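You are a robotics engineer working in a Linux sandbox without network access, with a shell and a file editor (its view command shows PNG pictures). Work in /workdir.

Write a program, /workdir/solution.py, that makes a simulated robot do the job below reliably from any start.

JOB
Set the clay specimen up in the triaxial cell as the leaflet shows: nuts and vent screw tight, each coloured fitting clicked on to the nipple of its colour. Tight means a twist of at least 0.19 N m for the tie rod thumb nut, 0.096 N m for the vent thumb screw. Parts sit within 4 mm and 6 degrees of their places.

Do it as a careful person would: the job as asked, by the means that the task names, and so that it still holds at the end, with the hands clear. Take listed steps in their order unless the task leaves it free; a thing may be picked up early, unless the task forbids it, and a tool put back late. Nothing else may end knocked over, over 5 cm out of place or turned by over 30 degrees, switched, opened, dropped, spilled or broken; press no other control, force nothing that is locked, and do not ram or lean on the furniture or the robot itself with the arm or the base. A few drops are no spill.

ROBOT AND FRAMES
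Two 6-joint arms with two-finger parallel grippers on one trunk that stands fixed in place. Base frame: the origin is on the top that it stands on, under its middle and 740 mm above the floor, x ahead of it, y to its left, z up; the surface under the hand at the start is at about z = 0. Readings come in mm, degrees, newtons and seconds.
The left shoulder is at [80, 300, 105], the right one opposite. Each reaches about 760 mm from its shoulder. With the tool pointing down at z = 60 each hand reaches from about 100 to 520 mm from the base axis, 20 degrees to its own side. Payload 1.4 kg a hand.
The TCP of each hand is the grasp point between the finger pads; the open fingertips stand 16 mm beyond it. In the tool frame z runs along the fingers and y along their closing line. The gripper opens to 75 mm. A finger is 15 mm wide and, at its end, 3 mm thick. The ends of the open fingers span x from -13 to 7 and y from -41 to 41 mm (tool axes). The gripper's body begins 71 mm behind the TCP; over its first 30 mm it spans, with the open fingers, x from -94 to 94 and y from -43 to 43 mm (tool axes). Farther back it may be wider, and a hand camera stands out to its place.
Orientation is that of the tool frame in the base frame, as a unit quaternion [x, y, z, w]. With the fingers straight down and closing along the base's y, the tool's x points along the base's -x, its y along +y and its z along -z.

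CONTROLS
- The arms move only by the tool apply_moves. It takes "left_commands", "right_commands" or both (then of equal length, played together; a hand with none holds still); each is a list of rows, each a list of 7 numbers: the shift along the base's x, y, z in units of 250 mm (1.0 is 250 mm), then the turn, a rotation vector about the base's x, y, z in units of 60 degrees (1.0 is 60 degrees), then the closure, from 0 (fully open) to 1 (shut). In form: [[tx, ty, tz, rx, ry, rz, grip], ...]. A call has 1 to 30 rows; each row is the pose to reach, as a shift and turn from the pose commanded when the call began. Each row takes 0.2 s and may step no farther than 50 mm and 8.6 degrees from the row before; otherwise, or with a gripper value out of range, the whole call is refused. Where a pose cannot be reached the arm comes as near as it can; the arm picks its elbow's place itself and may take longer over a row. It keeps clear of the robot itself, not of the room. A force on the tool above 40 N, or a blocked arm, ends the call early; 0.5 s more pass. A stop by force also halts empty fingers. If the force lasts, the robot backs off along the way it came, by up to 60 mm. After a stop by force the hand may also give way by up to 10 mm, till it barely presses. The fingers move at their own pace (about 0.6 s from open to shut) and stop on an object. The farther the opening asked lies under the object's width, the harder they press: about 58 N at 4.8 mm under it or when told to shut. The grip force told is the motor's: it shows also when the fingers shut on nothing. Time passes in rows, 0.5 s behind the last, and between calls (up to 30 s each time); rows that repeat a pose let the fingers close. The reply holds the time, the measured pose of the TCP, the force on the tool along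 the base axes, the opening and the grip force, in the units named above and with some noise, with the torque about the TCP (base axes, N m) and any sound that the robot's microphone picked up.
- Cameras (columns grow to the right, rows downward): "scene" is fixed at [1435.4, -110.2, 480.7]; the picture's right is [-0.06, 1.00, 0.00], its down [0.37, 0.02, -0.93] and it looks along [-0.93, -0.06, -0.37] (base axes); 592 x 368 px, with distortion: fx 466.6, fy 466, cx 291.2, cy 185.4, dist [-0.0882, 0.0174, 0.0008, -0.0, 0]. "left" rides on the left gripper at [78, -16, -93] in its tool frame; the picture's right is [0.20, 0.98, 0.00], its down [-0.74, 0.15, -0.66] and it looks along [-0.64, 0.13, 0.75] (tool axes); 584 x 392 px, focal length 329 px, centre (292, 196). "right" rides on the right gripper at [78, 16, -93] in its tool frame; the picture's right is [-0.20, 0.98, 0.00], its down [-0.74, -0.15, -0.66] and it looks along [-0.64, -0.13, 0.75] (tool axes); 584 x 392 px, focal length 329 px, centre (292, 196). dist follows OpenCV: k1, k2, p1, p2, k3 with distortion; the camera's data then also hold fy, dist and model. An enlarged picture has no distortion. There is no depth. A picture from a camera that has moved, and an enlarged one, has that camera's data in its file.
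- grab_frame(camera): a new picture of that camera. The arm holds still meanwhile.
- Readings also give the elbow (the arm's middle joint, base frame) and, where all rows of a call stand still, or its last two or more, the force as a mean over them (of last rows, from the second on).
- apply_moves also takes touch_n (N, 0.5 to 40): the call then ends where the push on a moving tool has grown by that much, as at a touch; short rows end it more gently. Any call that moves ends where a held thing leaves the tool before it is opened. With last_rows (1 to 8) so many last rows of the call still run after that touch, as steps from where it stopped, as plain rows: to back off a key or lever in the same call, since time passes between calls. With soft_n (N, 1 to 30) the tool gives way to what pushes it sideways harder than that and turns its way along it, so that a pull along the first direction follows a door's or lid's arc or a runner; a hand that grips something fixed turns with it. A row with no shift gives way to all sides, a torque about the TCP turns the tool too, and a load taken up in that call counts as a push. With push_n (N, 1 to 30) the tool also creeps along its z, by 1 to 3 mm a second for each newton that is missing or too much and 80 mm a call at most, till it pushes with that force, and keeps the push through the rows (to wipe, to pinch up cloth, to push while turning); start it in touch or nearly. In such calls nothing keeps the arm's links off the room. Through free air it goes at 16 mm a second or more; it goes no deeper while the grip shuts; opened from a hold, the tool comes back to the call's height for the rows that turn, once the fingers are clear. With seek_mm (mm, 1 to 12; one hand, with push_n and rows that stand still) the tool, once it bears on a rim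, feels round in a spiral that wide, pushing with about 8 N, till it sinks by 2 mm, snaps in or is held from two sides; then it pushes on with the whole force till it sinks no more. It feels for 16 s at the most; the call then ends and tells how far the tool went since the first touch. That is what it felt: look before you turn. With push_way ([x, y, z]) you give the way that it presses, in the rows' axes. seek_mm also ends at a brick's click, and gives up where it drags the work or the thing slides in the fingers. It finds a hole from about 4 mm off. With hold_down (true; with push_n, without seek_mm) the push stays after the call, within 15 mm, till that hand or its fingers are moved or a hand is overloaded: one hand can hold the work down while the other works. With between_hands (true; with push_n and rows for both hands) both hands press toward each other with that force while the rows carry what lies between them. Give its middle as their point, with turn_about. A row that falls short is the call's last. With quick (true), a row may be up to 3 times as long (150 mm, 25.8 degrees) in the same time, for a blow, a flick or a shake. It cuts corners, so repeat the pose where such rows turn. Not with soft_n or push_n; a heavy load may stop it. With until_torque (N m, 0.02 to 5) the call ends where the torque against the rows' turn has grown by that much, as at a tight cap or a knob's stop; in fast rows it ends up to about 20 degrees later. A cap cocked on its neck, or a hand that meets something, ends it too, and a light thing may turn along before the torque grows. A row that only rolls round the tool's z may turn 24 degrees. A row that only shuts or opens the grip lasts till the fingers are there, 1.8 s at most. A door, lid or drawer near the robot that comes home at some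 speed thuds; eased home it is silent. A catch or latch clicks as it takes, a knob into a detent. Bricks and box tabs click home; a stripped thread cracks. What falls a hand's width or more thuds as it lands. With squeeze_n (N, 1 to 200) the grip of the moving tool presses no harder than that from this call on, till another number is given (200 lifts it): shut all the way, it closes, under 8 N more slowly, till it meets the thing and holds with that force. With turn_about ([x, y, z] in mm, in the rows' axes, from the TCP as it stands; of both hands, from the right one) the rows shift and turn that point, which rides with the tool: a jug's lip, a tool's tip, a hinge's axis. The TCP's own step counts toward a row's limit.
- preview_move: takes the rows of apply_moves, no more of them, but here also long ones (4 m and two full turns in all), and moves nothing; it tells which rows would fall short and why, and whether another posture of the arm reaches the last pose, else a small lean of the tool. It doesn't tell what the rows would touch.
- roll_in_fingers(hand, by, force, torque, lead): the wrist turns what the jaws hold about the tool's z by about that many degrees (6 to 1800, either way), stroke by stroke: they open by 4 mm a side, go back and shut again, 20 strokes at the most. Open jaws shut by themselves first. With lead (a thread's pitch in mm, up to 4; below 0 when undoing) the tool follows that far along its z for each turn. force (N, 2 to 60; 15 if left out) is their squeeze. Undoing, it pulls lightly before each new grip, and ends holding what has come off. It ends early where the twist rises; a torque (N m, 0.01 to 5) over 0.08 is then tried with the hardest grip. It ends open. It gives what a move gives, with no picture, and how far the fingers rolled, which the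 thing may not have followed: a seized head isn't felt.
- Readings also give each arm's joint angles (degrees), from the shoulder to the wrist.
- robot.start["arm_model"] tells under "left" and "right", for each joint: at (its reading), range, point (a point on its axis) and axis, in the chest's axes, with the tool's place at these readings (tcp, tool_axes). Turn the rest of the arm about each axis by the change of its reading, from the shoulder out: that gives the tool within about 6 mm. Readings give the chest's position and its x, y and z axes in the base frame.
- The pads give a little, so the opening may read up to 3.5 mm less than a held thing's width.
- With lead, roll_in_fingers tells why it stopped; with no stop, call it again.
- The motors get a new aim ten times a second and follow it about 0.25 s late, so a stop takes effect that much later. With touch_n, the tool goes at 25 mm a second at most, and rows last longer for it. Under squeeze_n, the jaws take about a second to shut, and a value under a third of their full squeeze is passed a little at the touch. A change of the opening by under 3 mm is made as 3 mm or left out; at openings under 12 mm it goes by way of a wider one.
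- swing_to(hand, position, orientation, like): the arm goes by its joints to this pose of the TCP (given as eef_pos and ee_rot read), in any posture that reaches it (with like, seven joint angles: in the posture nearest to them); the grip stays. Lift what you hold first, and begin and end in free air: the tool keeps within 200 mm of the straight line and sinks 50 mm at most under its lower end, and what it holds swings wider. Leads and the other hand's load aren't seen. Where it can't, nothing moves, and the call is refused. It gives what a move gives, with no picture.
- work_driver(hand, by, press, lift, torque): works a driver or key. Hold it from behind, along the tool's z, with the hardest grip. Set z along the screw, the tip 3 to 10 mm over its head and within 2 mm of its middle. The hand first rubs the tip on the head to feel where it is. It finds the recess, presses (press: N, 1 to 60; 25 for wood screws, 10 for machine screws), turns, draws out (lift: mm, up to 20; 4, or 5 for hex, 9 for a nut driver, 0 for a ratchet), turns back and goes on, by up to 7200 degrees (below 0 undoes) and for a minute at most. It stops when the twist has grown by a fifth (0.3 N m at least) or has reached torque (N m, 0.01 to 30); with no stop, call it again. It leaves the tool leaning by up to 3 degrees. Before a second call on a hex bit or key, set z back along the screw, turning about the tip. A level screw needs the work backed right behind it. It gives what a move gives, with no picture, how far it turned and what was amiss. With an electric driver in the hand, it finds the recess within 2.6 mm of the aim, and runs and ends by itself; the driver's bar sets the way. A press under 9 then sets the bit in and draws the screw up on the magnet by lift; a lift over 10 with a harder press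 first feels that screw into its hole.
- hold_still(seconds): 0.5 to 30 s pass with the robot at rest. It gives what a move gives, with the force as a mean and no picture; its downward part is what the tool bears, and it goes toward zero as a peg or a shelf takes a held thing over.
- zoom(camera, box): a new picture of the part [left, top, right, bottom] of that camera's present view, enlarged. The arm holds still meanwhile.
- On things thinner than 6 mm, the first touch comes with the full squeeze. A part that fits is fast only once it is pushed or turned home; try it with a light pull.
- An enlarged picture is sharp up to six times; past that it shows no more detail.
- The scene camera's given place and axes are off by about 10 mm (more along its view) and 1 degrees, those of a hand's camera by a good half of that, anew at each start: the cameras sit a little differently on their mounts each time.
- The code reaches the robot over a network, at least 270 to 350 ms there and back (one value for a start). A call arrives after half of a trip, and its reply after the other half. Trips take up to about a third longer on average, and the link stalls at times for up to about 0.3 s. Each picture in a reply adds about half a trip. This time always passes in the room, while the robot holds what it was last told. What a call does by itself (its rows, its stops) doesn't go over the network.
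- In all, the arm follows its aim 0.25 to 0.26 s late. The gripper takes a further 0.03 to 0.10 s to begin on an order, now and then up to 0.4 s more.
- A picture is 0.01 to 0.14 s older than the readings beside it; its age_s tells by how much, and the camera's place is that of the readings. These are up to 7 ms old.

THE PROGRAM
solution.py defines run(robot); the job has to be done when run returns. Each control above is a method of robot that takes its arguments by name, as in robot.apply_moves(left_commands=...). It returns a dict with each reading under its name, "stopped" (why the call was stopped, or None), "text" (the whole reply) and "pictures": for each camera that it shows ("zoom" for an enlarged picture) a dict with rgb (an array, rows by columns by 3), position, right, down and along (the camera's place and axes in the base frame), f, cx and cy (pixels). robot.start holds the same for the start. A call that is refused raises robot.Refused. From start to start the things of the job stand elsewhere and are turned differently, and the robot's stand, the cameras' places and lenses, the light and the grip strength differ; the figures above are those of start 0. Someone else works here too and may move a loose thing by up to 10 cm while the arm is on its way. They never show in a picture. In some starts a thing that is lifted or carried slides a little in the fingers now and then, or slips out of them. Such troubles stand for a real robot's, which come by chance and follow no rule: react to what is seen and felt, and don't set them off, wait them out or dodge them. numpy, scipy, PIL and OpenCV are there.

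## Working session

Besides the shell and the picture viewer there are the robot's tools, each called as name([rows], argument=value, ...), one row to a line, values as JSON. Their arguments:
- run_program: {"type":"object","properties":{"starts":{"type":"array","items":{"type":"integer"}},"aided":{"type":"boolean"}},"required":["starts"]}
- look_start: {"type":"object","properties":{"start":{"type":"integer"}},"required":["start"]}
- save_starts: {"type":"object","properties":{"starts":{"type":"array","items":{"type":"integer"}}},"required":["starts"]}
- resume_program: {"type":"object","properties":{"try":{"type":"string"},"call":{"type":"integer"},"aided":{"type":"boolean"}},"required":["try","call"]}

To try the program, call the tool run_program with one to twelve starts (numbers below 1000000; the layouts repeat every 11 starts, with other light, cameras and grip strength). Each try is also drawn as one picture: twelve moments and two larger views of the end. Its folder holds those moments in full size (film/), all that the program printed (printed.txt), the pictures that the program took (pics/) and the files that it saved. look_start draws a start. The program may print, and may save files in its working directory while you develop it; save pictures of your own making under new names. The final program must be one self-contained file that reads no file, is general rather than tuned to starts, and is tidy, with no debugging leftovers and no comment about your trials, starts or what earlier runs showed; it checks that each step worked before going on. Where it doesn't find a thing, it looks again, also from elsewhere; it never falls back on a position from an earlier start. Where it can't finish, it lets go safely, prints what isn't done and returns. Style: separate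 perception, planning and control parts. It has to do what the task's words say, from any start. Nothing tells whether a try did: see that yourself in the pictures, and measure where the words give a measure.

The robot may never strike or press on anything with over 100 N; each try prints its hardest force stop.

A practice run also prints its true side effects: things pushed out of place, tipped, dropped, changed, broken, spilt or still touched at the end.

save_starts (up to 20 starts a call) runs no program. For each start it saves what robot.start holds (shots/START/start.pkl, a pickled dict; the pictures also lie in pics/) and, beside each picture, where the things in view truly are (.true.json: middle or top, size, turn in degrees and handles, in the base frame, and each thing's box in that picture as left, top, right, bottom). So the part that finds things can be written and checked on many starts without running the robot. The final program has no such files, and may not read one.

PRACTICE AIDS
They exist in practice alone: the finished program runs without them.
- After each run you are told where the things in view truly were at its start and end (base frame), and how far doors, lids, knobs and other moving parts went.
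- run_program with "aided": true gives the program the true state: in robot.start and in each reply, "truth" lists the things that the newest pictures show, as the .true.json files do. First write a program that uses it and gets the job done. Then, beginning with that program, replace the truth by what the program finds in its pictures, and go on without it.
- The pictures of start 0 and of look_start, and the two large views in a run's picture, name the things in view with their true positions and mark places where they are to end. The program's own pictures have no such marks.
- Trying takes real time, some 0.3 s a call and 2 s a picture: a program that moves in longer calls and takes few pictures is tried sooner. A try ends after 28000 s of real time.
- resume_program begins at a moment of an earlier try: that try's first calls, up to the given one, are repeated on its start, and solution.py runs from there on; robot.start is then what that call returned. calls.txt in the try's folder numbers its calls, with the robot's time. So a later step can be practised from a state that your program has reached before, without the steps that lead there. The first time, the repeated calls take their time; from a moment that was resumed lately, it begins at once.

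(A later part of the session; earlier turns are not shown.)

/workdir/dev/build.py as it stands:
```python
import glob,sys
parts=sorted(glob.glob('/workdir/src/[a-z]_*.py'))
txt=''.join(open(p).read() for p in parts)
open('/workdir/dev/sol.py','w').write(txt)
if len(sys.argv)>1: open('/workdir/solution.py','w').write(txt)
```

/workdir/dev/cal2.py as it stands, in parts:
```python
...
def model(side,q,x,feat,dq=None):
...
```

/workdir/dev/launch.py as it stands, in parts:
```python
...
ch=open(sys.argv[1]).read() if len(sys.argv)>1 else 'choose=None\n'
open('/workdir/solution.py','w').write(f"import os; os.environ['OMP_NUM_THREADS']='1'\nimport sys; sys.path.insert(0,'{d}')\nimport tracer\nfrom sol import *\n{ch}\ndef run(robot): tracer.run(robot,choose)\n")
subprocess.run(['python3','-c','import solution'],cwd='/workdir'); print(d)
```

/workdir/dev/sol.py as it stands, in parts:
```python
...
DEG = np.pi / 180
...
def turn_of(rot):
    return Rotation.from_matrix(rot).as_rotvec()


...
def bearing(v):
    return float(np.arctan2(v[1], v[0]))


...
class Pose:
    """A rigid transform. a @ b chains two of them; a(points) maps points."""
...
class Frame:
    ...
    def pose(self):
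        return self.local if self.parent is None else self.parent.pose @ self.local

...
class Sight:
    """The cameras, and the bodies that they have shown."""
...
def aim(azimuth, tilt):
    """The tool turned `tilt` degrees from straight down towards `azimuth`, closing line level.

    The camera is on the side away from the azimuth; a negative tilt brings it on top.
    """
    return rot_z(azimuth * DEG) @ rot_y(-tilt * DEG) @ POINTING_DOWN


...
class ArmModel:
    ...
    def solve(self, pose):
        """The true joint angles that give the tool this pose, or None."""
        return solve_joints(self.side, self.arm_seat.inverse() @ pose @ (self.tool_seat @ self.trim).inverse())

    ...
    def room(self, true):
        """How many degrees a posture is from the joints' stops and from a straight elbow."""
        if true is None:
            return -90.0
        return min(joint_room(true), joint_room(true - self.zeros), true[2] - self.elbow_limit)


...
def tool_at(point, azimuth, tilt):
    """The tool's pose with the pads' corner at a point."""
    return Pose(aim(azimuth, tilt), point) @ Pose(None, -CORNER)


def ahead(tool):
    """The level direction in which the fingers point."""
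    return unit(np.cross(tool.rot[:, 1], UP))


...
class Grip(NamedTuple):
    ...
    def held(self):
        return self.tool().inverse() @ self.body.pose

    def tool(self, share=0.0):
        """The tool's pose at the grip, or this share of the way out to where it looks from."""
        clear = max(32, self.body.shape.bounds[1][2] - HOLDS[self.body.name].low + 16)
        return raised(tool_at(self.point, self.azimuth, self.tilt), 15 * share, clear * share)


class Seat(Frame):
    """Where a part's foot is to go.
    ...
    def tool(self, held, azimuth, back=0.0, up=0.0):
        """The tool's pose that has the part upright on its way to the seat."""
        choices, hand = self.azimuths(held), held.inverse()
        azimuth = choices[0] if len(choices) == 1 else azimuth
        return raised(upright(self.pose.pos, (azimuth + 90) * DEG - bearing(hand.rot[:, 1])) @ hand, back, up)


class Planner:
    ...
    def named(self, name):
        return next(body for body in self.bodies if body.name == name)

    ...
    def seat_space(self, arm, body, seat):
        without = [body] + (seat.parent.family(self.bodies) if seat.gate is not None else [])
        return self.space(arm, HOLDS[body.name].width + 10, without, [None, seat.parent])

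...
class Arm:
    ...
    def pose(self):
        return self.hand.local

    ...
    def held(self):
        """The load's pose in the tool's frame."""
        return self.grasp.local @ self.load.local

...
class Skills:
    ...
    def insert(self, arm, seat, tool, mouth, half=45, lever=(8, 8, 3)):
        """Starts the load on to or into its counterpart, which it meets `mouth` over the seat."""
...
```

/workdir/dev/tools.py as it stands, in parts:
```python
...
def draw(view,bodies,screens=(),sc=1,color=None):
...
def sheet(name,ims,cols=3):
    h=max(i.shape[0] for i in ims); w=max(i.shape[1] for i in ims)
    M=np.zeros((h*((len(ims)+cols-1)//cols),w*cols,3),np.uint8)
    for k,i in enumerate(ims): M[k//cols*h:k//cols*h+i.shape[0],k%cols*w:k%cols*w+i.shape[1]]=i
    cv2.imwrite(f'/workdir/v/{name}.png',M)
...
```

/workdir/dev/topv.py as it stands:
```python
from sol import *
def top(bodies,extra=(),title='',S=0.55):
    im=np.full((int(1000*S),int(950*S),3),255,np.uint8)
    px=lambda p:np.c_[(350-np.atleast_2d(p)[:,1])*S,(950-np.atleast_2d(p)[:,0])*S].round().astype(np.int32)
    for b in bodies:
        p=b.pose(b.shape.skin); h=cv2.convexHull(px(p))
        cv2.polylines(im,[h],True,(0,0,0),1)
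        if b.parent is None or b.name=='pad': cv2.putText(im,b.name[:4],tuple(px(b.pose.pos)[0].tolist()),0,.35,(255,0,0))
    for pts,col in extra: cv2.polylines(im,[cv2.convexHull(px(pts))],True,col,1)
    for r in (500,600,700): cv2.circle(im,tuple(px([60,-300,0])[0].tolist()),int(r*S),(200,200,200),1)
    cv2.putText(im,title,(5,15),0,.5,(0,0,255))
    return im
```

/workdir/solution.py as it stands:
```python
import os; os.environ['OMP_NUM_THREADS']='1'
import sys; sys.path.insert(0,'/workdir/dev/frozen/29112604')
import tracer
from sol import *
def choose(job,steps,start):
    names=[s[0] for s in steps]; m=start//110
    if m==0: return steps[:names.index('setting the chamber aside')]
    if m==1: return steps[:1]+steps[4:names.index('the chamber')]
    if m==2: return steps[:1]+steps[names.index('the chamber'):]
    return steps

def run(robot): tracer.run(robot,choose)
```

```bash
cd /workdir; sed -n 290,424p src/d_fit.py; cat src/e_kin.py src/f_hand.py
```

```text
        while movers and size * max(wander) > 1.0:
            draws = np.vstack([best, np.resize(best, (tries, 6)) + size * chance.normal(size=(tries, 6))])
            rates = sum(edges.rate(frame, draws @ root.T, size * far / 5) for edges, far in zip(movers, wander))
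            best, size = draws[np.argsort(-rates)[:int(4 + 16 * size)]], size / 2
        frame.local = frame.local.nudged(root @ best[0])
        return self

    def covariance(self, frame):
        i = 6 * self.frames.index(frame)
        return np.linalg.inv(self.information)[i:i + 6, i:i + 6]

    def support(self, body=None, view=None):
        """The share of the expected edge points that were found, and their number."""
        hits = [edges.misfit(0.75 * edges.reach)[1] > 0.25 for edges in self.edges
                if body in (None, edges.body) and view in (None, edges.view)]
        hits = np.concatenate(hits) if hits else np.zeros(0)
        return float(hits.sum() / max(len(hits), 1)), int(hits.sum())


class Search:
    """Looks far and wide for a body that stands upright, with what rides on it.

    Colours say where it may be; the edges decide between the likeliest places.
    """

    def __init__(self, views, family, others):
        self.views, self.family, self.others, self.body = views, family, others, family[0]
        self.turns, self.patches, self.chance = bool(self.body.shape.blocks), {}, np.random.default_rng(0)
        for member in family:
            for colour, points in member.shape.patches:
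                self.patches.setdefault(colour, []).extend((self.body.pose.inverse() @ member.pose)(points))

    @staticmethod
    def spots(points, places, yaws):
        cos, sin, (x, y, z) = np.cos(yaws)[:, None], np.sin(yaws)[:, None], np.transpose(points)
        return np.stack([cos * x - sin * y, sin * x + cos * y, 0 * cos + z], axis=-1) + places[:, None, :3]

    def colours(self, view, places):
        """How well (0 to 1) all the colours fit at each place (x, y, z, yaw)."""
        rates = np.ones(len(places))
        for colour, points in self.patches.items():
            points = self.spots(points, places, places[:, 3])
            likeness = view.likeness(colour, points)
            likely = likeness > 0.15
            behind = 1.5 * points[likely] - 0.5 * view.frame.pose.pos
            alike = [other for other in self.others if colour in dict(other.shape.patches)]
            likeness[likely] *= view.sees(points[likely], self.others) * (0.4 + 0.6 * view.sees(behind, alike))
            rates *= (0.03 + likeness.mean(axis=1)) ** (1 / len(self.patches))
        return rates

    def outline(self, view, places, slack):
        """How well a round body's edges fit at each place, give or take `slack` millimetres."""
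        ways, shape = view.frame.pose.pos - places[:, :3], self.body.shape
        eye = np.array([np.median(np.hypot(ways[:, 0], ways[:, 1])), 0, np.median(ways[:, 2])])
        points, tangents, _ = shape.edge_points(eye, norm(eye), shape.extent / 5)
        shown = ~shape.hides(eye, points, -0.25)
        pixels, ahead = (view.project(self.spots(local[shown], places, np.arctan2(ways[:, 1], ways[:, 0])))
                         for local in (points, points + 0.1 * tangents))
        return view.on_edges(pixels, ahead, slack * view.focal / norm(eye) / 2).mean(axis=1)

    def rate(self, places, slack=0.0):
        """How well the body fits at each place, in the view where it fits best."""
        rates = np.array([np.concatenate([self.colours(view, places[first:first + 5000])
                                          for first in range(0, len(places), 5000)]) for view in self.views])
        for view, rate in zip(self.views * (slack > 0 and not self.body.shape.turns), rates):
            likely = rate >= 0.4 * rate.max()
            rate[~likely] = 0
            rate[likely] *= 0.05 + self.outline(view, places[likely], slack).clip(0)
        return rates.max(axis=0)

    def grounded(self, places):
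        """The places with the height of the table, or of the board or plate that lies there."""
        places[:, 2] = 0
        for other in self.others:
            if other.name in BOARD_TOP:
                over = other.pose.inverse()(places[:, :3])[:, :2]
                low, high = other.shape.corners[0][[0, 2], :2]
                places[((over > low) & (over < high)).all(axis=1), 2] = BOARD_TOP[other.name]
        return places

    def candidates(self, low, high, count):
        size, lever = 15.0 if self.body.shape.turns else 5.0, 0.7 * self.body.shape.extent
        tries = int(np.clip(np.prod(np.subtract(high, low)) / size ** 2 * (12 if self.turns else 1.5), 3000, 50000))
        places = self.chance.uniform((*low, 0, 0), (*high, 0, 2 * np.pi * self.turns), (tries, 4))
        for share, kept in ((1, 20), (1, 12), (0.6, 6), (0.3, 3), (0.15, 1)):
            rates = self.rate(self.grounded(places), size * share + 1)
            places, best = places[np.argsort(-rates)[:3000]], []
            while len(places) and len(best) < kept * count:
                best.append(places[0])
                away = np.c_[places[:, :2] - places[0, :2], wrap(places[:, 3] - places[0, 3]) * lever]
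                places = places[np.linalg.norm(away, axis=1) > 8 + 1.5 * size]
            noise = self.chance.normal(size=(60 * len(best), 4)) * (size, size, 0, size / lever * self.turns)
            places = np.vstack([best, np.resize(best, noise.shape) + share * noise])
        return np.array(best)

    def merit(self, fit):
        pose = self.body.pose
        if any(other.shape.gap((other.pose.inverse() @ pose)(self.body.shape.skin), 0) < -7 for other in self.others
               if self.body.shape.opaque or other.shape.blocks):
            return 0.0
        return fit.support()[0] * np.sqrt(self.rate(np.array([[*pose.pos, pose.yaw]]))[0])

    def verify(self, place, rise):
        reach = max(10, self.body.shape.extent / 12)
        self.body.place(upright(place[:3], place[3]))
        fit = Fit([(view, self.family) for view in self.views],
                  {self.body: spread((50, 50, rise), (0, 0, 5 * self.turns))}, self.others)
        fit.scan(self.body, spread((reach, reach, 0), (0, 0, 3 * self.turns)), 800)
        merit = self.merit(fit.refine((8, 6, 4, 3, 2) if rise > 2 else (5, 3, 2)))
        return merit, self.body.local

    def run(self, low, high, rise=0.0):
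        """Puts the body in the best place between two corners and gives its merit (0 to 1).

        `rise` is how far from the table the cameras' errors may make it seem.
        """
        found = [(0.0, self.body.local)]
        for count in (6, 12, 16):
            places = self.candidates(low, high, count)
            rates = self.rate(places, 3)
            found += [self.verify(place, rise) for place in places[rates >= 0.5 * rates.max()]]
            merit, self.body.local = max(found, key=lambda pair: pair[0])
            if merit > FOUND:
                break
        if self.body.name == 'head':
            self.find_holes()
        return merit

    def find_holes(self):
        """Turns the head till its holes lie where its face is not blue."""
        poses = [upright(self.body.pose.pos, yaw * DEG) for yaw in range(360)]
        holes = np.vstack([pose(np.c_[[*RODS, VENT_HOLE], np.full(4, HEAD_THICK + 0.1)]) for pose in poses])
        blue = sum(np.where(view.shows(holes) & view.sees(holes, [self.body, *self.others]),
                            view.likeness('blue', holes), 0.3) for view in self.views).reshape(-1, 4).sum(axis=1)
        self.body.place(poses[np.argmin(sum(np.roll(blue, k) for k in range(-3, 4)))])


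# =====================================================================================
# The arms' kinematics (joint angles in degrees, without the unused third reading)
# =====================================================================================
SIDE_SIGN = {'left': -1, 'right': 1}
JOINT_LOW = np.array([-148.0, -88, 2, -88, 2, -118])
JOINT_HIGH = np.array([173.0, 118, 175, 88, 178, 118])
POINTING_DOWN = np.diag([-1.0, 1, -1])
UPPER_ARM, FOREARM, WRIST_DROP = 264.0, np.array([245.0, 0, 60]), 74.0
WRIST_TO_TCP = np.array([-44.0, 0, -166.25])


def arm_root(side):
    return np.array([60.0, -300.0 * SIDE_SIGN[side], 105.0])


def arm_chain(side, joints):
    """The tool's pose, and a point on and the direction of each joint's axis."""
    sign, q = SIDE_SIGN[side], np.asarray(joints) * DEG
    r1 = rot_z(sign * q[0])
    r2 = r1 @ rot_y(q[1])
    r3 = r2 @ rot_y(q[2] - np.pi / 2)
    r4 = r3 @ rot_y(q[3] - np.pi / 2)
    r5 = r4 @ rot_x(-sign * (q[4] - np.pi / 2))
    r6 = r5 @ rot_z(-sign * q[5])
    shoulder = arm_root(side) + 20 * r1[:, 0]
    elbow = shoulder + UPPER_ARM * r2[:, 2]
    bend = elbow + r3 @ FOREARM
    wrist = bend - WRIST_DROP * r4[:, 2]
    points = np.array([arm_root(side), shoulder, elbow, bend, wrist, wrist])
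    axes = np.array([sign * UP, r1[:, 1], r1[:, 1], r1[:, 1], -sign * r4[:, 0], -sign * r5[:, 2]])
    return Pose(r6 @ POINTING_DOWN, wrist + r6 @ WRIST_TO_TCP), points, axes


def tool_pose(side, joints):
    return arm_chain(side, joints)[0]


def levers(side, joints, point=(0, 0, 0)):
    """For each joint, its torque per newton at a point of the tool's frame and per newton metre."""
    tool, points, axes = arm_chain(side, joints)
    return np.c_[np.cross(axes, tool(point) - points) / 1000, axes]


def tool_slopes(side, joints, point=(0, 0, 0)):
    """How a point of the tool's frame shifts and the tool turns for a degree of each joint."""
    return levers(side, joints, point).T * np.repeat((1000, 1), 3)[:, None] * DEG


def solve_joints(side, pose):
    """The joint angles, elbow up, for a pose of the tool; None where it is too far."""
    sign, r6 = SIDE_SIGN[side], pose.rot @ POINTING_DOWN
    wrist = pose.pos - r6 @ WRIST_TO_TCP - arm_root(side)
    swing = bearing(wrist)
    rest = rot_z(-swing) @ r6
    pitch = np.arctan2(rest[0, 2], rest[2, 2])
    out = np.hypot(wrist[0], wrist[1]) - 20 + WRIST_DROP * np.sin(pitch)
    up = wrist[2] + WRIST_DROP * np.cos(pitch)
    fore = norm(FOREARM)
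    cosine = (out ** 2 + up ** 2 - UPPER_ARM ** 2 - fore ** 2) / (2 * UPPER_ARM * fore)
    if abs(cosine) > 1:
        return None
    fold = np.arccos(cosine)
    q2 = np.arctan2(out, up) - np.arctan2(fore * np.sin(fold), UPPER_ARM + fore * cosine)
    q3 = fold + np.arctan2(FOREARM[2], FOREARM[0])
    return np.array([sign * swing, q2, q3, wrap(pitch + np.pi - q2 - q3),
                     np.pi / 2 + sign * np.arcsin(np.clip(rest[1, 2], -1, 1)),
                     -sign * np.arctan2(rest[1, 0], rest[1, 1])]) / DEG


def joint_room(joints):
    return float(min((joints - JOINT_LOW).min(), (JOINT_HIGH - joints).min()))


def aim(azimuth, tilt):
    """The tool turned `tilt` degrees from straight down towards `azimuth`, closing line level.

    The camera is on the side away from the azimuth; a negative tilt brings it on top.
    """
    return rot_z(azimuth * DEG) @ rot_y(-tilt * DEG) @ POINTING_DOWN


def camera_mount(side):
    """The hand camera's nominal pose in the tool's frame."""
    s = SIDE_SIGN[side]
    along = unit([-0.6428, -0.1315 * s, 0.7547])
    right = unit([-0.2004 * s, 0.9797, 0])
    return Pose(np.c_[right, np.cross(along, right), along], (78.0, 16.0 * s, -93.0))


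def finger_shape(sign):
    """One finger in the tool's axes, with its pad at y = 0."""
    named = dict(tip=(6.2, -0.36, 15.4), heel=(-6.1, -0.24, 14.7), tip_back=(6.2, 2.82, 15.4),
                 heel_back=(-6.1, 2.82, 14.7), front=(6.7, 2.73, -46.8), rear=(-47.2, 1.6, -31.8),
                 rear_back=(-47.7, 12.8, -31.8), bend=(6.1, 7.7, -11.6), rib=(6.1, 20.4, -41.8))
    at = {name: np.multiply(point, (1, sign, 1)) for name, point in named.items()}
    root = np.multiply([(7, 3, -62), (7, 26, -62), (7, 26, -50), (-60, 26, -50), (-60, 3, -62), (-60, 26, -62)],
                       (1, sign, 1))
    shape = Shape().block([point for name, point in at.items() if name != 'rib'])
    shape.block([at['bend'], at['front'], at['rear'], at['rear_back'], *root])
    for a, b in (('tip', 'front'), ('heel', 'rear'), ('tip', 'heel'), ('tip_back', 'bend'),
                 ('bend', 'rib'), ('tip', 'tip_back')):
        trim = unit(at[b] - at[a]) * (1.5 if norm(at[b] - at[a]) > 8 else 0.7)
        shape.lines.append((at[a] + trim, at[b] - trim))
    tail = [(x, y * sign, z) for x, z in ((-48, -32), (-60, -62), (-93, -53), (-93, -62)) for y in (8, 25)]
    return shape.block(tail)


def palm_shape(side):
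    """The gripper's rails and motor and the camera on its stalk, in the tool's axes."""
    shape = Shape().box((-88, -44, -86), (0, 44, -58), edges=False)
    shape.box((-98, -17, -114), (-70, 17, -86), edges=False).drum(30, -195, -86, (-44, 0))
    cube = camera_mount(side)([(x, y, z) for x in (-13, 13) for y in (-11, 11) for z in (-26, -2)])
    stalk = [np.add(end, (0, y, z)) for end in (cube.mean(axis=0), (-44, 0, -120)) for y in (-4, 4) for z in (-4, 4)]
    return shape.block(cube).block(stalk)


class ArmModel:
    """Where the tool truly is for given joint readings, learnt from the hand camera's pictures.

    The unknowns come in sixes: the tool's seat on the wrist, the arm's seat on the table,
    the joints' zeros, their give under load and their play. The last three are a shift of
    the tool that the joints make up between them.
    """
    MEAN = np.r_[np.zeros(18), 0, 0.045, 0.08, 0.33, 0.8, 0.3, 0.13, 0.01, 0.01, 0.02, 0.03, 0.02, 0, 0, 0]
    SIGMA = np.r_[0.8, 0.8, 0.8, 0.5, 0.5, 0.5, 4, 4, 2, 0.8, 0.8, 0.5, 1.5, 1.0, 1.5, 4.0, 2.5, 3.0,
                  1e-3, 0.02, 0.05, 0.1, 0.5, 0.3, 0.05, 0.02, 0.02, 0.03, 0.03, 0.03, 16, 12, 6]
    UNITS = np.array([1, 1, 1, DEG, DEG, DEG])
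    SCATTER = spread(0.5, 0.09)
    STRAIGHTEST = 40.0

    def __init__(self, side):
        self.side = side
        self.adopt(self.MEAN)
        self.covariance = np.diag(self.SIGMA ** 2)
        self.samples = []

    def torques(self, joints, load=0.0):
        tool, points, axes = arm_chain(self.side, joints)
        masses = np.array([0, 1.2, 0.9, 0.45, 0.4, 0.6, load])
        middles = np.vstack([points[0], (points[1:4] + points[2:5]) / 2,
                             tool([(-44, 0, -160), (-44, 0, -85), (0, 0, 0)])])
        moments = np.array([masses[j:] @ (middles[j:] - points[j]) for j in range(6)])
        return 9.81e-3 * (moments[:, 0] * axes[:, 1] - moments[:, 1] * axes[:, 0])

    def shares(self, joints):
        """The joints' turns that shift the tool by a millimetre along each axis."""
        lever = levers(self.side, joints)
        return lever @ np.linalg.inv(lever.T @ lever + 0.012 ** 2 * np.eye(6))[:, :3] / 1000 / DEG

    def adopt(self, values):
        foot = Pose(None, arm_root(self.side) * (1, 1, 0))
        self.values, self.zeros, self.give, self.shift = values, values[12:18], values[18:24], values[30:]
        self.tool_seat = Pose().nudged(values[:6] * self.UNITS)
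        self.trim = Pose()
        self.arm_seat = foot.nudged(values[6:12] * self.UNITS) @ foot.inverse()
        stretched = np.array([0, 60, self.STRAIGHTEST, 30, 90, 0])
        self.elbow_limit = self.STRAIGHTEST + max(self.shares(stretched)[2] @ self.shift, -8)

    def factors(self, joints, slack=np.zeros(6), load=0.0, push=0.0):
        """How the true joint angles change with the unknowns."""
        return np.hstack([np.eye(6), np.diag(self.torques(joints, load) - push), -np.diag(slack), self.shares(joints)])

    def true_joints(self, joints, factors):
        return joints + factors @ self.values[12:]

    def predict(self, joints, factors):
        """The tool's true pose and how it changes, along its own axes, with the unknowns."""
        tool, points, axes = arm_chain(self.side, self.true_joints(joints, factors))
        tool = tool @ self.tool_seat

        def turning(about, directions):
            return DEG * np.c_[np.cross(directions, tool.pos - about) @ tool.rot, directions @ tool.rot].T

        slopes = np.hstack([np.diag(self.UNITS), np.r_[tool.rot.T, np.zeros((3, 3))],
                            turning(arm_root(self.side) * (1, 1, 0), np.eye(3)), turning(points, axes) @ factors])
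        return self.arm_seat @ tool, slopes

    def doubt(self, joints, factors):
        slopes = self.predict(joints, factors)[1]
        return slopes @ self.covariance @ slopes.T + self.SCATTER

    def learn(self, joints, factors, seen, information):
        """Adds a pose of the tool that a picture gave and estimates the unknowns again."""
        weight = np.linalg.solve(np.eye(6) + information @ self.SCATTER, information)
        self.samples.append((joints, factors, seen, weight))
        for _ in range(3):
            total, pull = np.diag(self.SIGMA ** -2.0), (self.MEAN - self.values) / self.SIGMA ** 2
            for joints, factors, seen, weight in self.samples:
                pose, slopes = self.predict(joints, factors)
                miss = pose.step_to(seen)
                if len(self.samples) > 4:
                    weight = weight / (1 + miss @ weight @ miss / 25)
                total += slopes.T @ weight @ slopes
                pull += slopes.T @ weight @ miss
            self.covariance = np.linalg.inv(total)
            self.adopt(self.values + self.covariance @ pull)

    def chain(self, true):
        """The tool's pose and the joints' places and axes for true joint angles."""
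        tool, points, axes = arm_chain(self.side, true)
        return self.arm_seat @ tool @ self.tool_seat @ self.trim, self.arm_seat(points), axes

    def solve(self, pose):
        """The true joint angles that give the tool this pose, or None."""
        return solve_joints(self.side, self.arm_seat.inverse() @ pose @ (self.tool_seat @ self.trim).inverse())

    def reading(self, true, load=0.0, push=0.0):
        """What the joints read, play aside, at these true angles."""
        joints = true - self.zeros
        for _ in range(20):
            miss = true - self.true_joints(joints, self.factors(joints, load=load, push=push))
            joints = joints + miss
            if np.abs(miss).max() < 0.01 or joints[2] < self.STRAIGHTEST - 6:
                break
        return joints

    def room(self, true):
        """How many degrees a posture is from the joints' stops and from a straight elbow."""
        if true is None:
            return -90.0
        return min(joint_room(true), joint_room(true - self.zeros), true[2] - self.elbow_limit)
```

```bash
cd /workdir; sed -n 1,60p dev/tools.py; ls runs/062_start26/pics | head -20 | tr '\n' ' '; sed -n 95,319p src/a_geometry.py | grep -nE "^class |    def |^def "
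```

```text
import sys; sys.path.insert(0,'/workdir/dev')
from sol import *
import pickle, json
np.set_printoptions(precision=2,suppress=True,linewidth=170)
def draw(view,bodies,screens=(),sc=1,color=None):
    im=cv2.resize(view.rgb[:,:,::-1].copy(),None,fx=sc,fy=sc,interpolation=cv2.INTER_CUBIC)
    for b in bodies:
        e=Edges(view,b,[*bodies,*screens],4)
        if not len(e): continue
        e.search(2); g,t=e.misfit(1.5)
        for p,k in zip(e.pixels,t):
            p=((p+.5)*sc-.5).round().astype(int)
            cv2.circle(im,tuple(p.tolist()),1 if sc>1 else 0,color or ((255,0,255) if k>.25 else (0,0,255)),-1)
    return im
def sheet(name,ims,cols=3):
    h=max(i.shape[0] for i in ims); w=max(i.shape[1] for i in ims)
    M=np.zeros((h*((len(ims)+cols-1)//cols),w*cols,3),np.uint8)
    for k,i in enumerate(ims): M[k//cols*h:k//cols*h+i.shape[0],k%cols*w:k%cols*w+i.shape[1]]=i
    cv2.imwrite(f'/workdir/v/{name}.png',M)
def loadlog(run):
    import glob
    d=glob.glob(f'/workdir/runs/{run:03d}_*')[0]
    L=pickle.load(open(d+'/log.pkl','rb'))
    for l in L: l['pic']['rgb']=cv2.imread(f"{d}/{l['name']}.png")[:,:,::-1].copy()
    return {l['name']:l for l in L},d
def shift_search(view,bodies,reach,screens=(),blur=2.0):
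    g=cv2.GaussianBlur(view.rgb.astype(np.float32),(0,0),1.0)
    gx,gy=cv2.Sobel(g,cv2.CV_32F,1,0)/8,cv2.Sobel(g,cv2.CV_32F,0,1)/8
    mag=np.sqrt((gx**2+gy**2).sum(2))
    maps=[]
    for k in range(8):
        a=k*np.pi/8; d=np.linalg.norm(gx*np.cos(a)+gy*np.sin(a),axis=2)
        m=(d/(mag+1e-3))**8*np.clip((mag-2)/10,0,1)
        m=cv2.GaussianBlur(m,(0,0),blur); m-=cv2.GaussianBlur(m,(0,0),4*blur)
        maps.append(np.pad(m,reach))
    S=np.zeros((2*reach+1,)*2,np.float32)
    for b in bodies:
        e=Edges(view,b,[*bodies,*screens],5)
        for p,n in zip(e.pixels.round().astype(int),e.normals):
            S+=maps[int(round(np.arctan2(n[1],n[0])/np.pi*8))%8][p[1]:p[1]+2*reach+1,p[0]:p[0]+2*reach+1]
    i=np.unravel_index(S.argmax(),S.shape)
    return np.array([i[1]-reach,i[0]-reach]),S.max()
000_left.json 000_left.png 000_right.json 000_right.png 000_scene.json 000_scene.png 001_zoom.json 001_zoom.png 002_zoom.json 002_zoom.png 003_zoom.json 003_zoom.png 004_zoom.json 004_zoom.png 005_zoom.json 005_zoom.png 006_zoom.json 006_zoom.png 007_zoom.json 007_zoom.png 1:    def shifted(self, shift):
4:    def turned(self, turn, about):
8:    def nudged(self, step):
12:    def step_to(self, other):
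18:    def axis(self):
22:    def yaw(self):
26:    def lean(self):
30:def upright(pos, yaw=0.0):
34:def between(a, b, share):
39:def apart(a, b):
44:class Frame:
47:    def __init__(self, local, parent=None):
51:    def pose(self):
54:    def chain(self):
57:    def attach(self, parent):
62:    def place(self, pose):
66:class Shape:
69:    def __init__(self, opaque=True, turns=False):
80:    def paint(self, colour, points):
84:    def drum(self, radius, foot, top, at=(0, 0), rims=(True, True), bore=0.0, outline=True):
93:    def rim(self, radius, height, at=(0, 0)):
97:    def block(self, corners):
104:    def box(self, low, high, edges=True):
111:    def edge_points(self, eye, focal, spacing):
115:        def count(length, middle, least, most):
138:    def hides(self, eye, points, grow):
162:    def distance(self, points):
176:    def skin(self):
190:    def bounds(self):
194:    def middle(self):
198:    def extent(self):
201:    def gap(self, points, limit):
208:class Body(Frame):
211:    def __init__(self, name, shape, local, parent=None):
216:    def middle(self):
219:    def family(self, bodies):
224:class Trouble(Exception):
```

```bash
cd /workdir; cat > dev/rp.py <<'EOF'
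"""offline replay of a logged look: job,res,views=replay(run,start,N)"""
import os; os.environ['OMP_NUM_THREADS']='1'
import sys,io; sys.path.insert(0,'/workdir/dev')
from tools import *
import sol
class Fake:
    class Refused(Exception): pass
    def __init__(s): s.q=[]
    def zoom(s,**k):
        n,p=s.q.pop(0)
        return {'pictures':{c:dict(d,rgb=cv2.imread(f'{s.d}/pics/{n:03d}_{c}.png')[:,:,::-1].copy()) for c,d in p.items()}}
    grab_frame=zoom
def unp(b,R):
    class U(pickle.Unpickler):
        def persistent_load(s,i):
            if i[0]=='robot': return R
            if i[0]=='img': return np.zeros(i[1],np.uint8)
            return getattr(sol,i[0])[i[1]]
    return U(io.BytesIO(b)).load()
def load(run,start,N):
    R=Fake(); R.d=f'/workdir/runs/{run:03d}_start{start}'
    st,pics=pickle.load(open(f'/workdir/logs/{run:03d}_start{start}/{N}.pkl','rb')); R.q=list(pics)
    J,(name,a,k)=unp(st,R); return J,name,a,k
def step(run,start,c):
    return unp(open(f'/workdir/logs/{run:03d}_start{start}/step{c}.pkl','rb').read(),Fake())[0]
LAST={}
_bf=Sight.best_fit
def bf(sights,free,*a):
    m=_bf(sights,free,*a); LAST.update(sights=sights,merit=m,free=free); return m
Sight.best_fit=staticmethod(bf)
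def six(a,b): return f'{np.round(b.pos-a.pos,1)}{np.round(turn_of(b.rot@a.rot.T)/DEG,1)}'
def replay(run,start,N,show=True):
    J,name,a,k=load(run,start,N); arm=a[0]; h=arm.pose; g=arm.load and arm.held
    r=getattr(J.sight,name)(*a,**k)
    o=f'{start}#{N} {name} {LAST.get("merit",0):.2f} hand{six(h,arm.pose)}'
    if g: o+=f' grasp{np.round(arm.pose.rot@(arm.held.pos-g.pos),1)}{np.round(arm.pose.rot@turn_of(arm.held.rot@g.rot.T)/DEG,1)} net{np.round(turn_of(arm.held.rot@aim(0,0).T@aim(0,0))/DEG*0+arm.load.pose.lean,1)}'
    print(o)
    return J,[draw(v,b,J.sight.bodies) for v,b in LAST['sights']] if show else None
EOF
python3 dev/build.py; cat > /tmp/a.py <<'EOF'
import sys; sys.path.insert(0,'/workdir/dev')
from rp import *
ims=[]
for s,n in ((26,3),(26,4),(26,5),(22,5)):
    J,i=replay(62,s,n); ims+=i
sheet('a',ims,3)
EOF
python3 /tmp/a.py
```

```text
[ WARN:0@0.222] global loadsave.cpp:275 findDecoder imread_('/workdir/runs/062_start26/pics/064_zoom.png'): can't open/read file: check file path/integrity
Traceback (most recent call last):
  File "/tmp/a.py", line 5, in <module>
    J,i=replay(62,s,n); ims+=i
        ~~~~~~^^^^^^^^
  File "/workdir/dev/rp.py", line 34, in replay
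    r=getattr(J.sight,name)(*a,**k)
  File "/workdir/dev/sol.py", line 1026, in in_hand
    view = self.hand_view(arm, body.middle, 1.5 * body.shape.extent + 8)
  File "/workdir/dev/sol.py", line 926, in hand_view
    else self.enlarged(arm.side, arm.camera, point, half))
         ~~~~~~~~~~~~~^^^^^^^^^^^^^^^^^^^^^^^^^^^^^^^^^^^
  File "/workdir/dev/sol.py", line 919, in enlarged
    return self.robot.zoom(camera=camera, box=[*(middle - reach), *(middle + reach)])['pictures']['zoom']
           ~~~~~~~~~~~~~~~^^^^^^^^^^^^^^^^^^^^^^^^^^^^^^^^^^^^^^^^^^^^^^^^^^^^^^^^^^^
  File "/workdir/dev/rp.py", line 11, in zoom
    return {'pictures':{c:dict(d,rgb=cv2.imread(f'{s.d}/pics/{n:03d}_{c}.png')[:,:,::-1].copy()) for c,d in p.items()}}
                                     ~~~~~~~~~~~~~~~~~~~~~~~~~~~~~~~~~~~~~~~~~^^^^^^^^^^
TypeError: 'NoneType' object is not subscriptable
```

View /workdir/v/a.png

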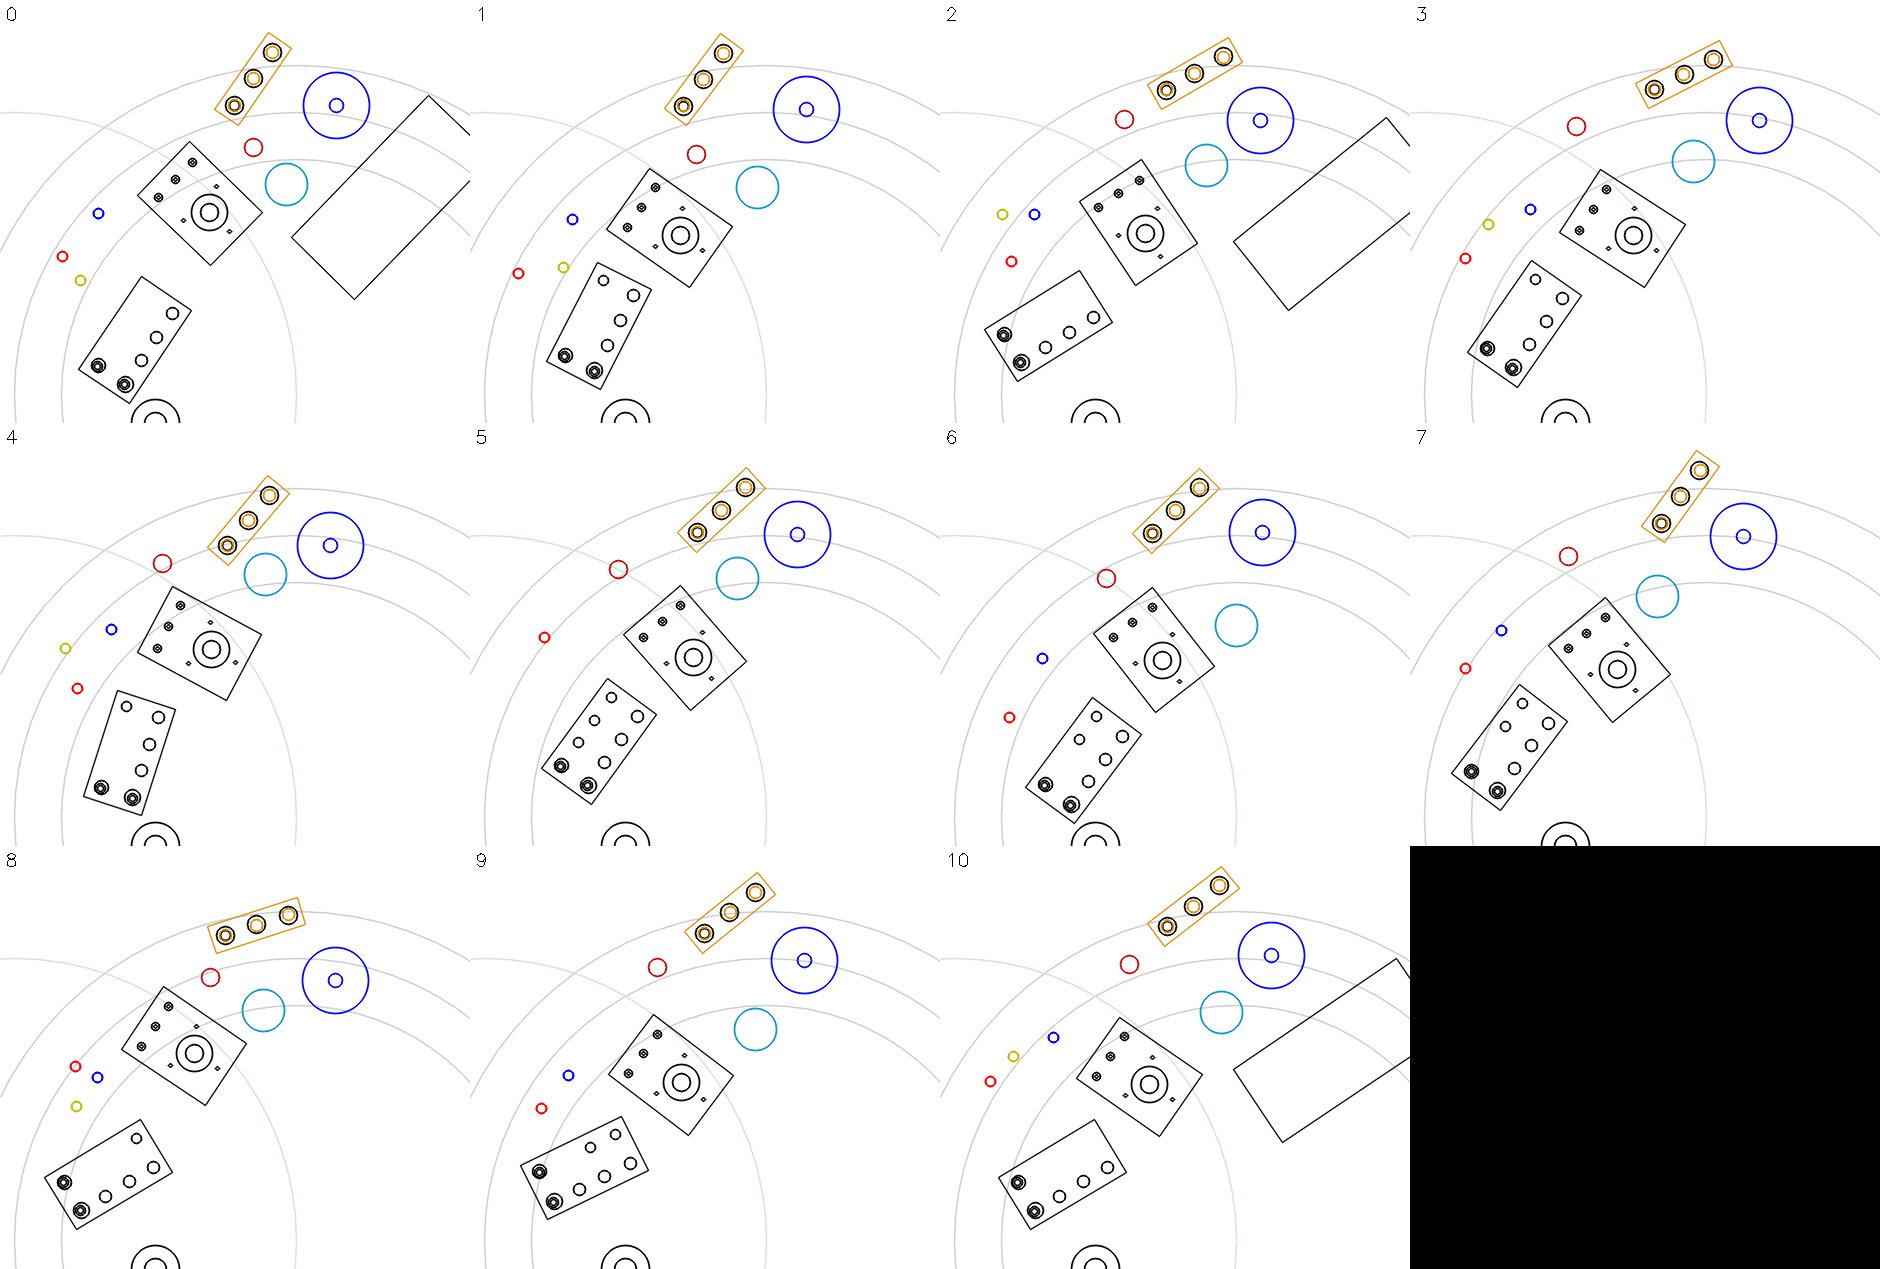

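```bash
cd /workdir; ls runs/062_start26/pics/*.png | xargs -n1 basename | tr '\n' ' ' | cut -c1-900; echo; grep -nE "zoom|grab" runs/062_start26/calls.txt | sed -n 12,32p | tr '\n' ';'; ls runs/062_start221/pics | wc -l
```

```text
000_left.png 000_right.png 000_scene.png 001_zoom.png 002_zoom.png 003_zoom.png 004_zoom.png 005_zoom.png 006_zoom.png 007_zoom.png 008_zoom.png 009_zoom.png 010_zoom.png 012_zoom.png 013_zoom.png 019_right.png 023_right.png 027_right.png 030_right.png 034_right.png 038_right.png 045_left.png 049_left.png 053_left.png 057_left.png 060_left.png 064_left.png 069_zoom.png 071_zoom.png 081_zoom.png 083_zoom.png 089_zoom.png 090_zoom.png 120_zoom.png 121_zoom.png 126_zoom.png 127_zoom.png 135_zoom.png 137_zoom.png 143_zoom.png 144_zoom.png 171_zoom.png 172_zoom.png 176_zoom.png 177_zoom.png 188_zoom.png 190_zoom.png 195_zoom.png 196_zoom.png 223_zoom.png 224_zoom.png 

12:12 6.6 s zoom;16:16 23.6 s grab_frame;19:19 29.4 s grab_frame;22:22 34.5 s grab_frame;25:25 38.1 s grab_frame;28:28 42.1 s grab_frame;31:31 46.3 s grab_frame;36:36 59.8 s grab_frame;39:39 67.2 s grab_frame;42:42 73.0 s grab_frame;45:45 77.2 s grab_frame;48:48 82.2 s grab_frame;51:51 86.1 s grab_frame;55:55 97.7 s zoom;56:56 98.3 s zoom;64:64 110.5 s zoom;66:66 114.3 s zoom;71:71 120.9 s zoom;72:72 121.5 s zoom;97:97 161.2 s zoom;98:98 161.8 s zoom;608
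```

```bash
cd /workdir; python3 - <<'EOF'
s=open('dev/rp.py').read()
s=s.replace("""        return {'pictures':{c:dict(d,rgb=cv2.imread(f'{s.d}/pics/{n:03d}_{c}.png')[:,:,::-1].copy()) for c,d in p.items()}}""",
"""        import glob
        fs=sorted(glob.glob(s.d+'/pics/*.png'),key=lambda f:int(os.path.basename(f).split('_')[0]))[3:]
        calls=[int(l.split()[0]) for l in open(s.d+'/calls.txt') if l.split()[-1] in('zoom','grab_frame')]
        if len(fs)!=len(calls): print('count mismatch',len(fs),len(calls))
        return {'pictures':{c:dict(d,rgb=cv2.imread(fs[calls.index(n)])[:,:,::-1].copy()) for c,d in p.items()}}""")
open('dev/rp.py','w').write(s)
EOF
python3 /tmp/a.py
```

```text
26#3 in_hand 0.75 hand[0. 0. 0.][0. 0. 0.] grasp[ 0.6 -0.2  0.4][-1.2 -5.5 -0. ] net[0.1 0.1 0.1]
26#4 in_hand 0.95 hand[0. 0. 0.][0. 0. 0.] grasp[-1.9  1.1  0.9][3.4 6.3 0. ] net[0.1 0.1 0.1]
26#5 look 0.80 hand[ 0.4 -1.7  1.6][-0.4 -0.4  0.4] grasp[ 0.4 -0.3 -0.7][ 1.4  2.4 -0. ] net[0. 0. 0.]
22#5 look 0.67 hand[-0.1  0.4 -0.2][-0.2 -0.7  0.2] grasp[ 0.2 -0.2  0.9][ 2.   3.3 -0. ] net[0.1 0.1 0.1]
```

View /workdir/v/a.png

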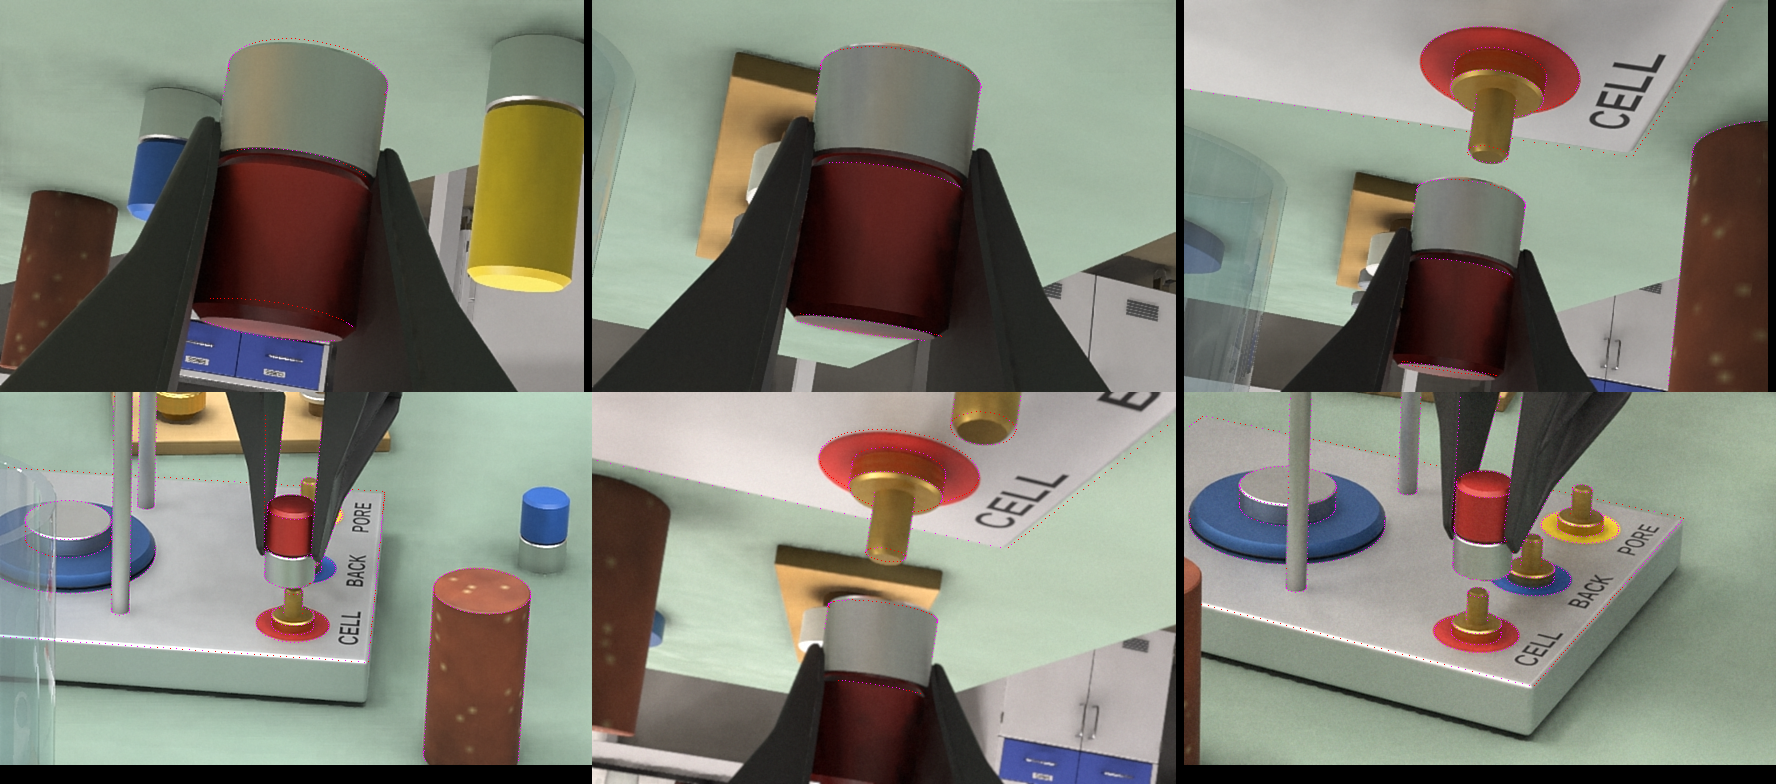

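```bash
cd /workdir; cat dev/d1.py | head -30; cat > /tmp/b.py <<'EOF'
import sys; sys.path.insert(0,'/workdir/dev')
from rp import *
for s in (22,26,29):
    J,name,a,k=load(62,s,5); arm=J.left
    seat=Seat(Pose(None,(*NIPPLES['red'],NIPPLE_FOOT)),J.plan.named('base'))
    sp=J.plan.seat_space(arm,arm.load,seat)
    az=bearing(ahead(arm.pose))/DEG
    q=arm.model.solve(seat.tool(arm.held,az)); print(s,'az',round(az),'q',q.round(),'room',round(arm.model.room(q),1),'gap',round(sp.gap(q,30),1), 'tilt',round(np.arccos(-arm.pose.rot[2,2])/DEG))
    for low in (10,16):
      for tilt in (36,40,44,48,52):
        o=[]
        for az in range(-66,-10,6):
            q=arm.model.solve(tool_at(seat.pose.pos+low*UP,az,tilt)); q2=arm.model.solve(tool_at(seat.pose.pos+(low+35)*UP,az,tilt))
            o.append('   -   ' if q is None else '%3.0f/%3.0f'%(min(arm.model.room(q),arm.model.room(q2)),sp.gap(q,30)))
        if s==22: print(low,tilt,*o)
EOF
python3 /tmp/b.py
```

```text
import dry2; from dry2 import *
from topv import top; from tools import sheet
def prep(s):
    J=setup(s); P=J.plan; a=J.right; base=P.named('base')
    for c in NIPPLES: b=P.named(c); b.place(base.pose@Pose(None,(*NIPPLES[c],26)))
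    for n,y in (('chamber',360),('specimen',240)): b=P.named(n); b.place(Pose(None,(y,150,0)))
    b=P.named('pad'); b.attach(base); b.local=Pose(None,(58,56,22))
    return J,P,a,P.named('rest')
if __name__=='__main__':
  ims=[]
  for s in range(11,22):
    J,P,a,rest=prep(s)
    g=sorted((p for r in P.grips(a,rest) for p in r),key=lambda p:-p[0])
    root=arm_root('right')*(1,1,0); way=unit(rest.pose.pos-root)
    reach=[max(far for far in range(450, 760, 5) if a.model.room(a.model.solve(tool_at(root + far * way + z * UP, bearing(way) / DEG, t))) > m) for z,t,m in((45,43,16),(45,47,10),(17,49,6))]
    e,gr,goal=P.slide_in(a,rest)
    print(s%11,reach,[round(norm((l.pose.pos-root)[:2])) for l in rest.family(P.bodies)[1:]],[(round(e,2),x.azimuth,x.tilt) for e,x in g[:2]],OUT); OUT.clear()
    ims.append(top(J.sight.bodies,[(goal(rest.shape.skin),(0,0,255))] if goal else [],str(s%11),.4))
  sheet('top',ims,4)
22 az -42 q [37. 50. 62. 22. 86. -3.] room 17.9 gap 18.5 tilt 48
10 36    -       -       -       -       -       -       -       -       -       -   
10 40    -    -90/ 23 -90/ 24 -90/ 25 -29/ 25 -27/ 24 -90/ 12 -90/  2 -90/ -3    -   
10 44 -23/ 20 -11/ 23  -5/ 24  -2/ 24  -0/ 23   0/ 19  -1/ 11  -4/  3  -8/ -2 -17/ -6
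10 48  -1/ 20   5/ 20   9/ 18  11/ 19  12/ 18  13/ 16  12/  6  10/ -4   6/-12   1/-17
10 52  11/ 12  15/ 11  19/ 11  21/ 11  22/ 11  22/ 11  21/  3  19/ -8  17/-19  12/-27
16 36    -       -       -       -       -       -       -       -       -       -   
16 40    -    -90/ 23 -90/ 24 -90/ 25 -90/ 25 -90/ 24 -90/ 12 -90/  2 -90/ -2    -   
16 44 -90/ 20 -14/ 23  -7/ 24  -4/ 25  -2/ 25  -2/ 20  -3/ 12  -6/  3 -11/ -1 -22/ -4
16 48  -3/ 20   3/ 23   7/ 24  10/ 22  11/ 21  11/ 16  10/  6   8/ -4   5/-12  -0/-17
16 52   9/ 17  14/ 17  17/ 17  20/ 16  21/ 17  21/ 15  20/  3  18/ -8  15/-19  11/-27
26 az -36 q [39. 42. 72. 25. 92.  2.] room 33.1 gap 23.5 tilt 41
29 az -42 q [42. 47. 62. 34. 90.  1.] room 30.0 gap 21.8 tilt 38
```

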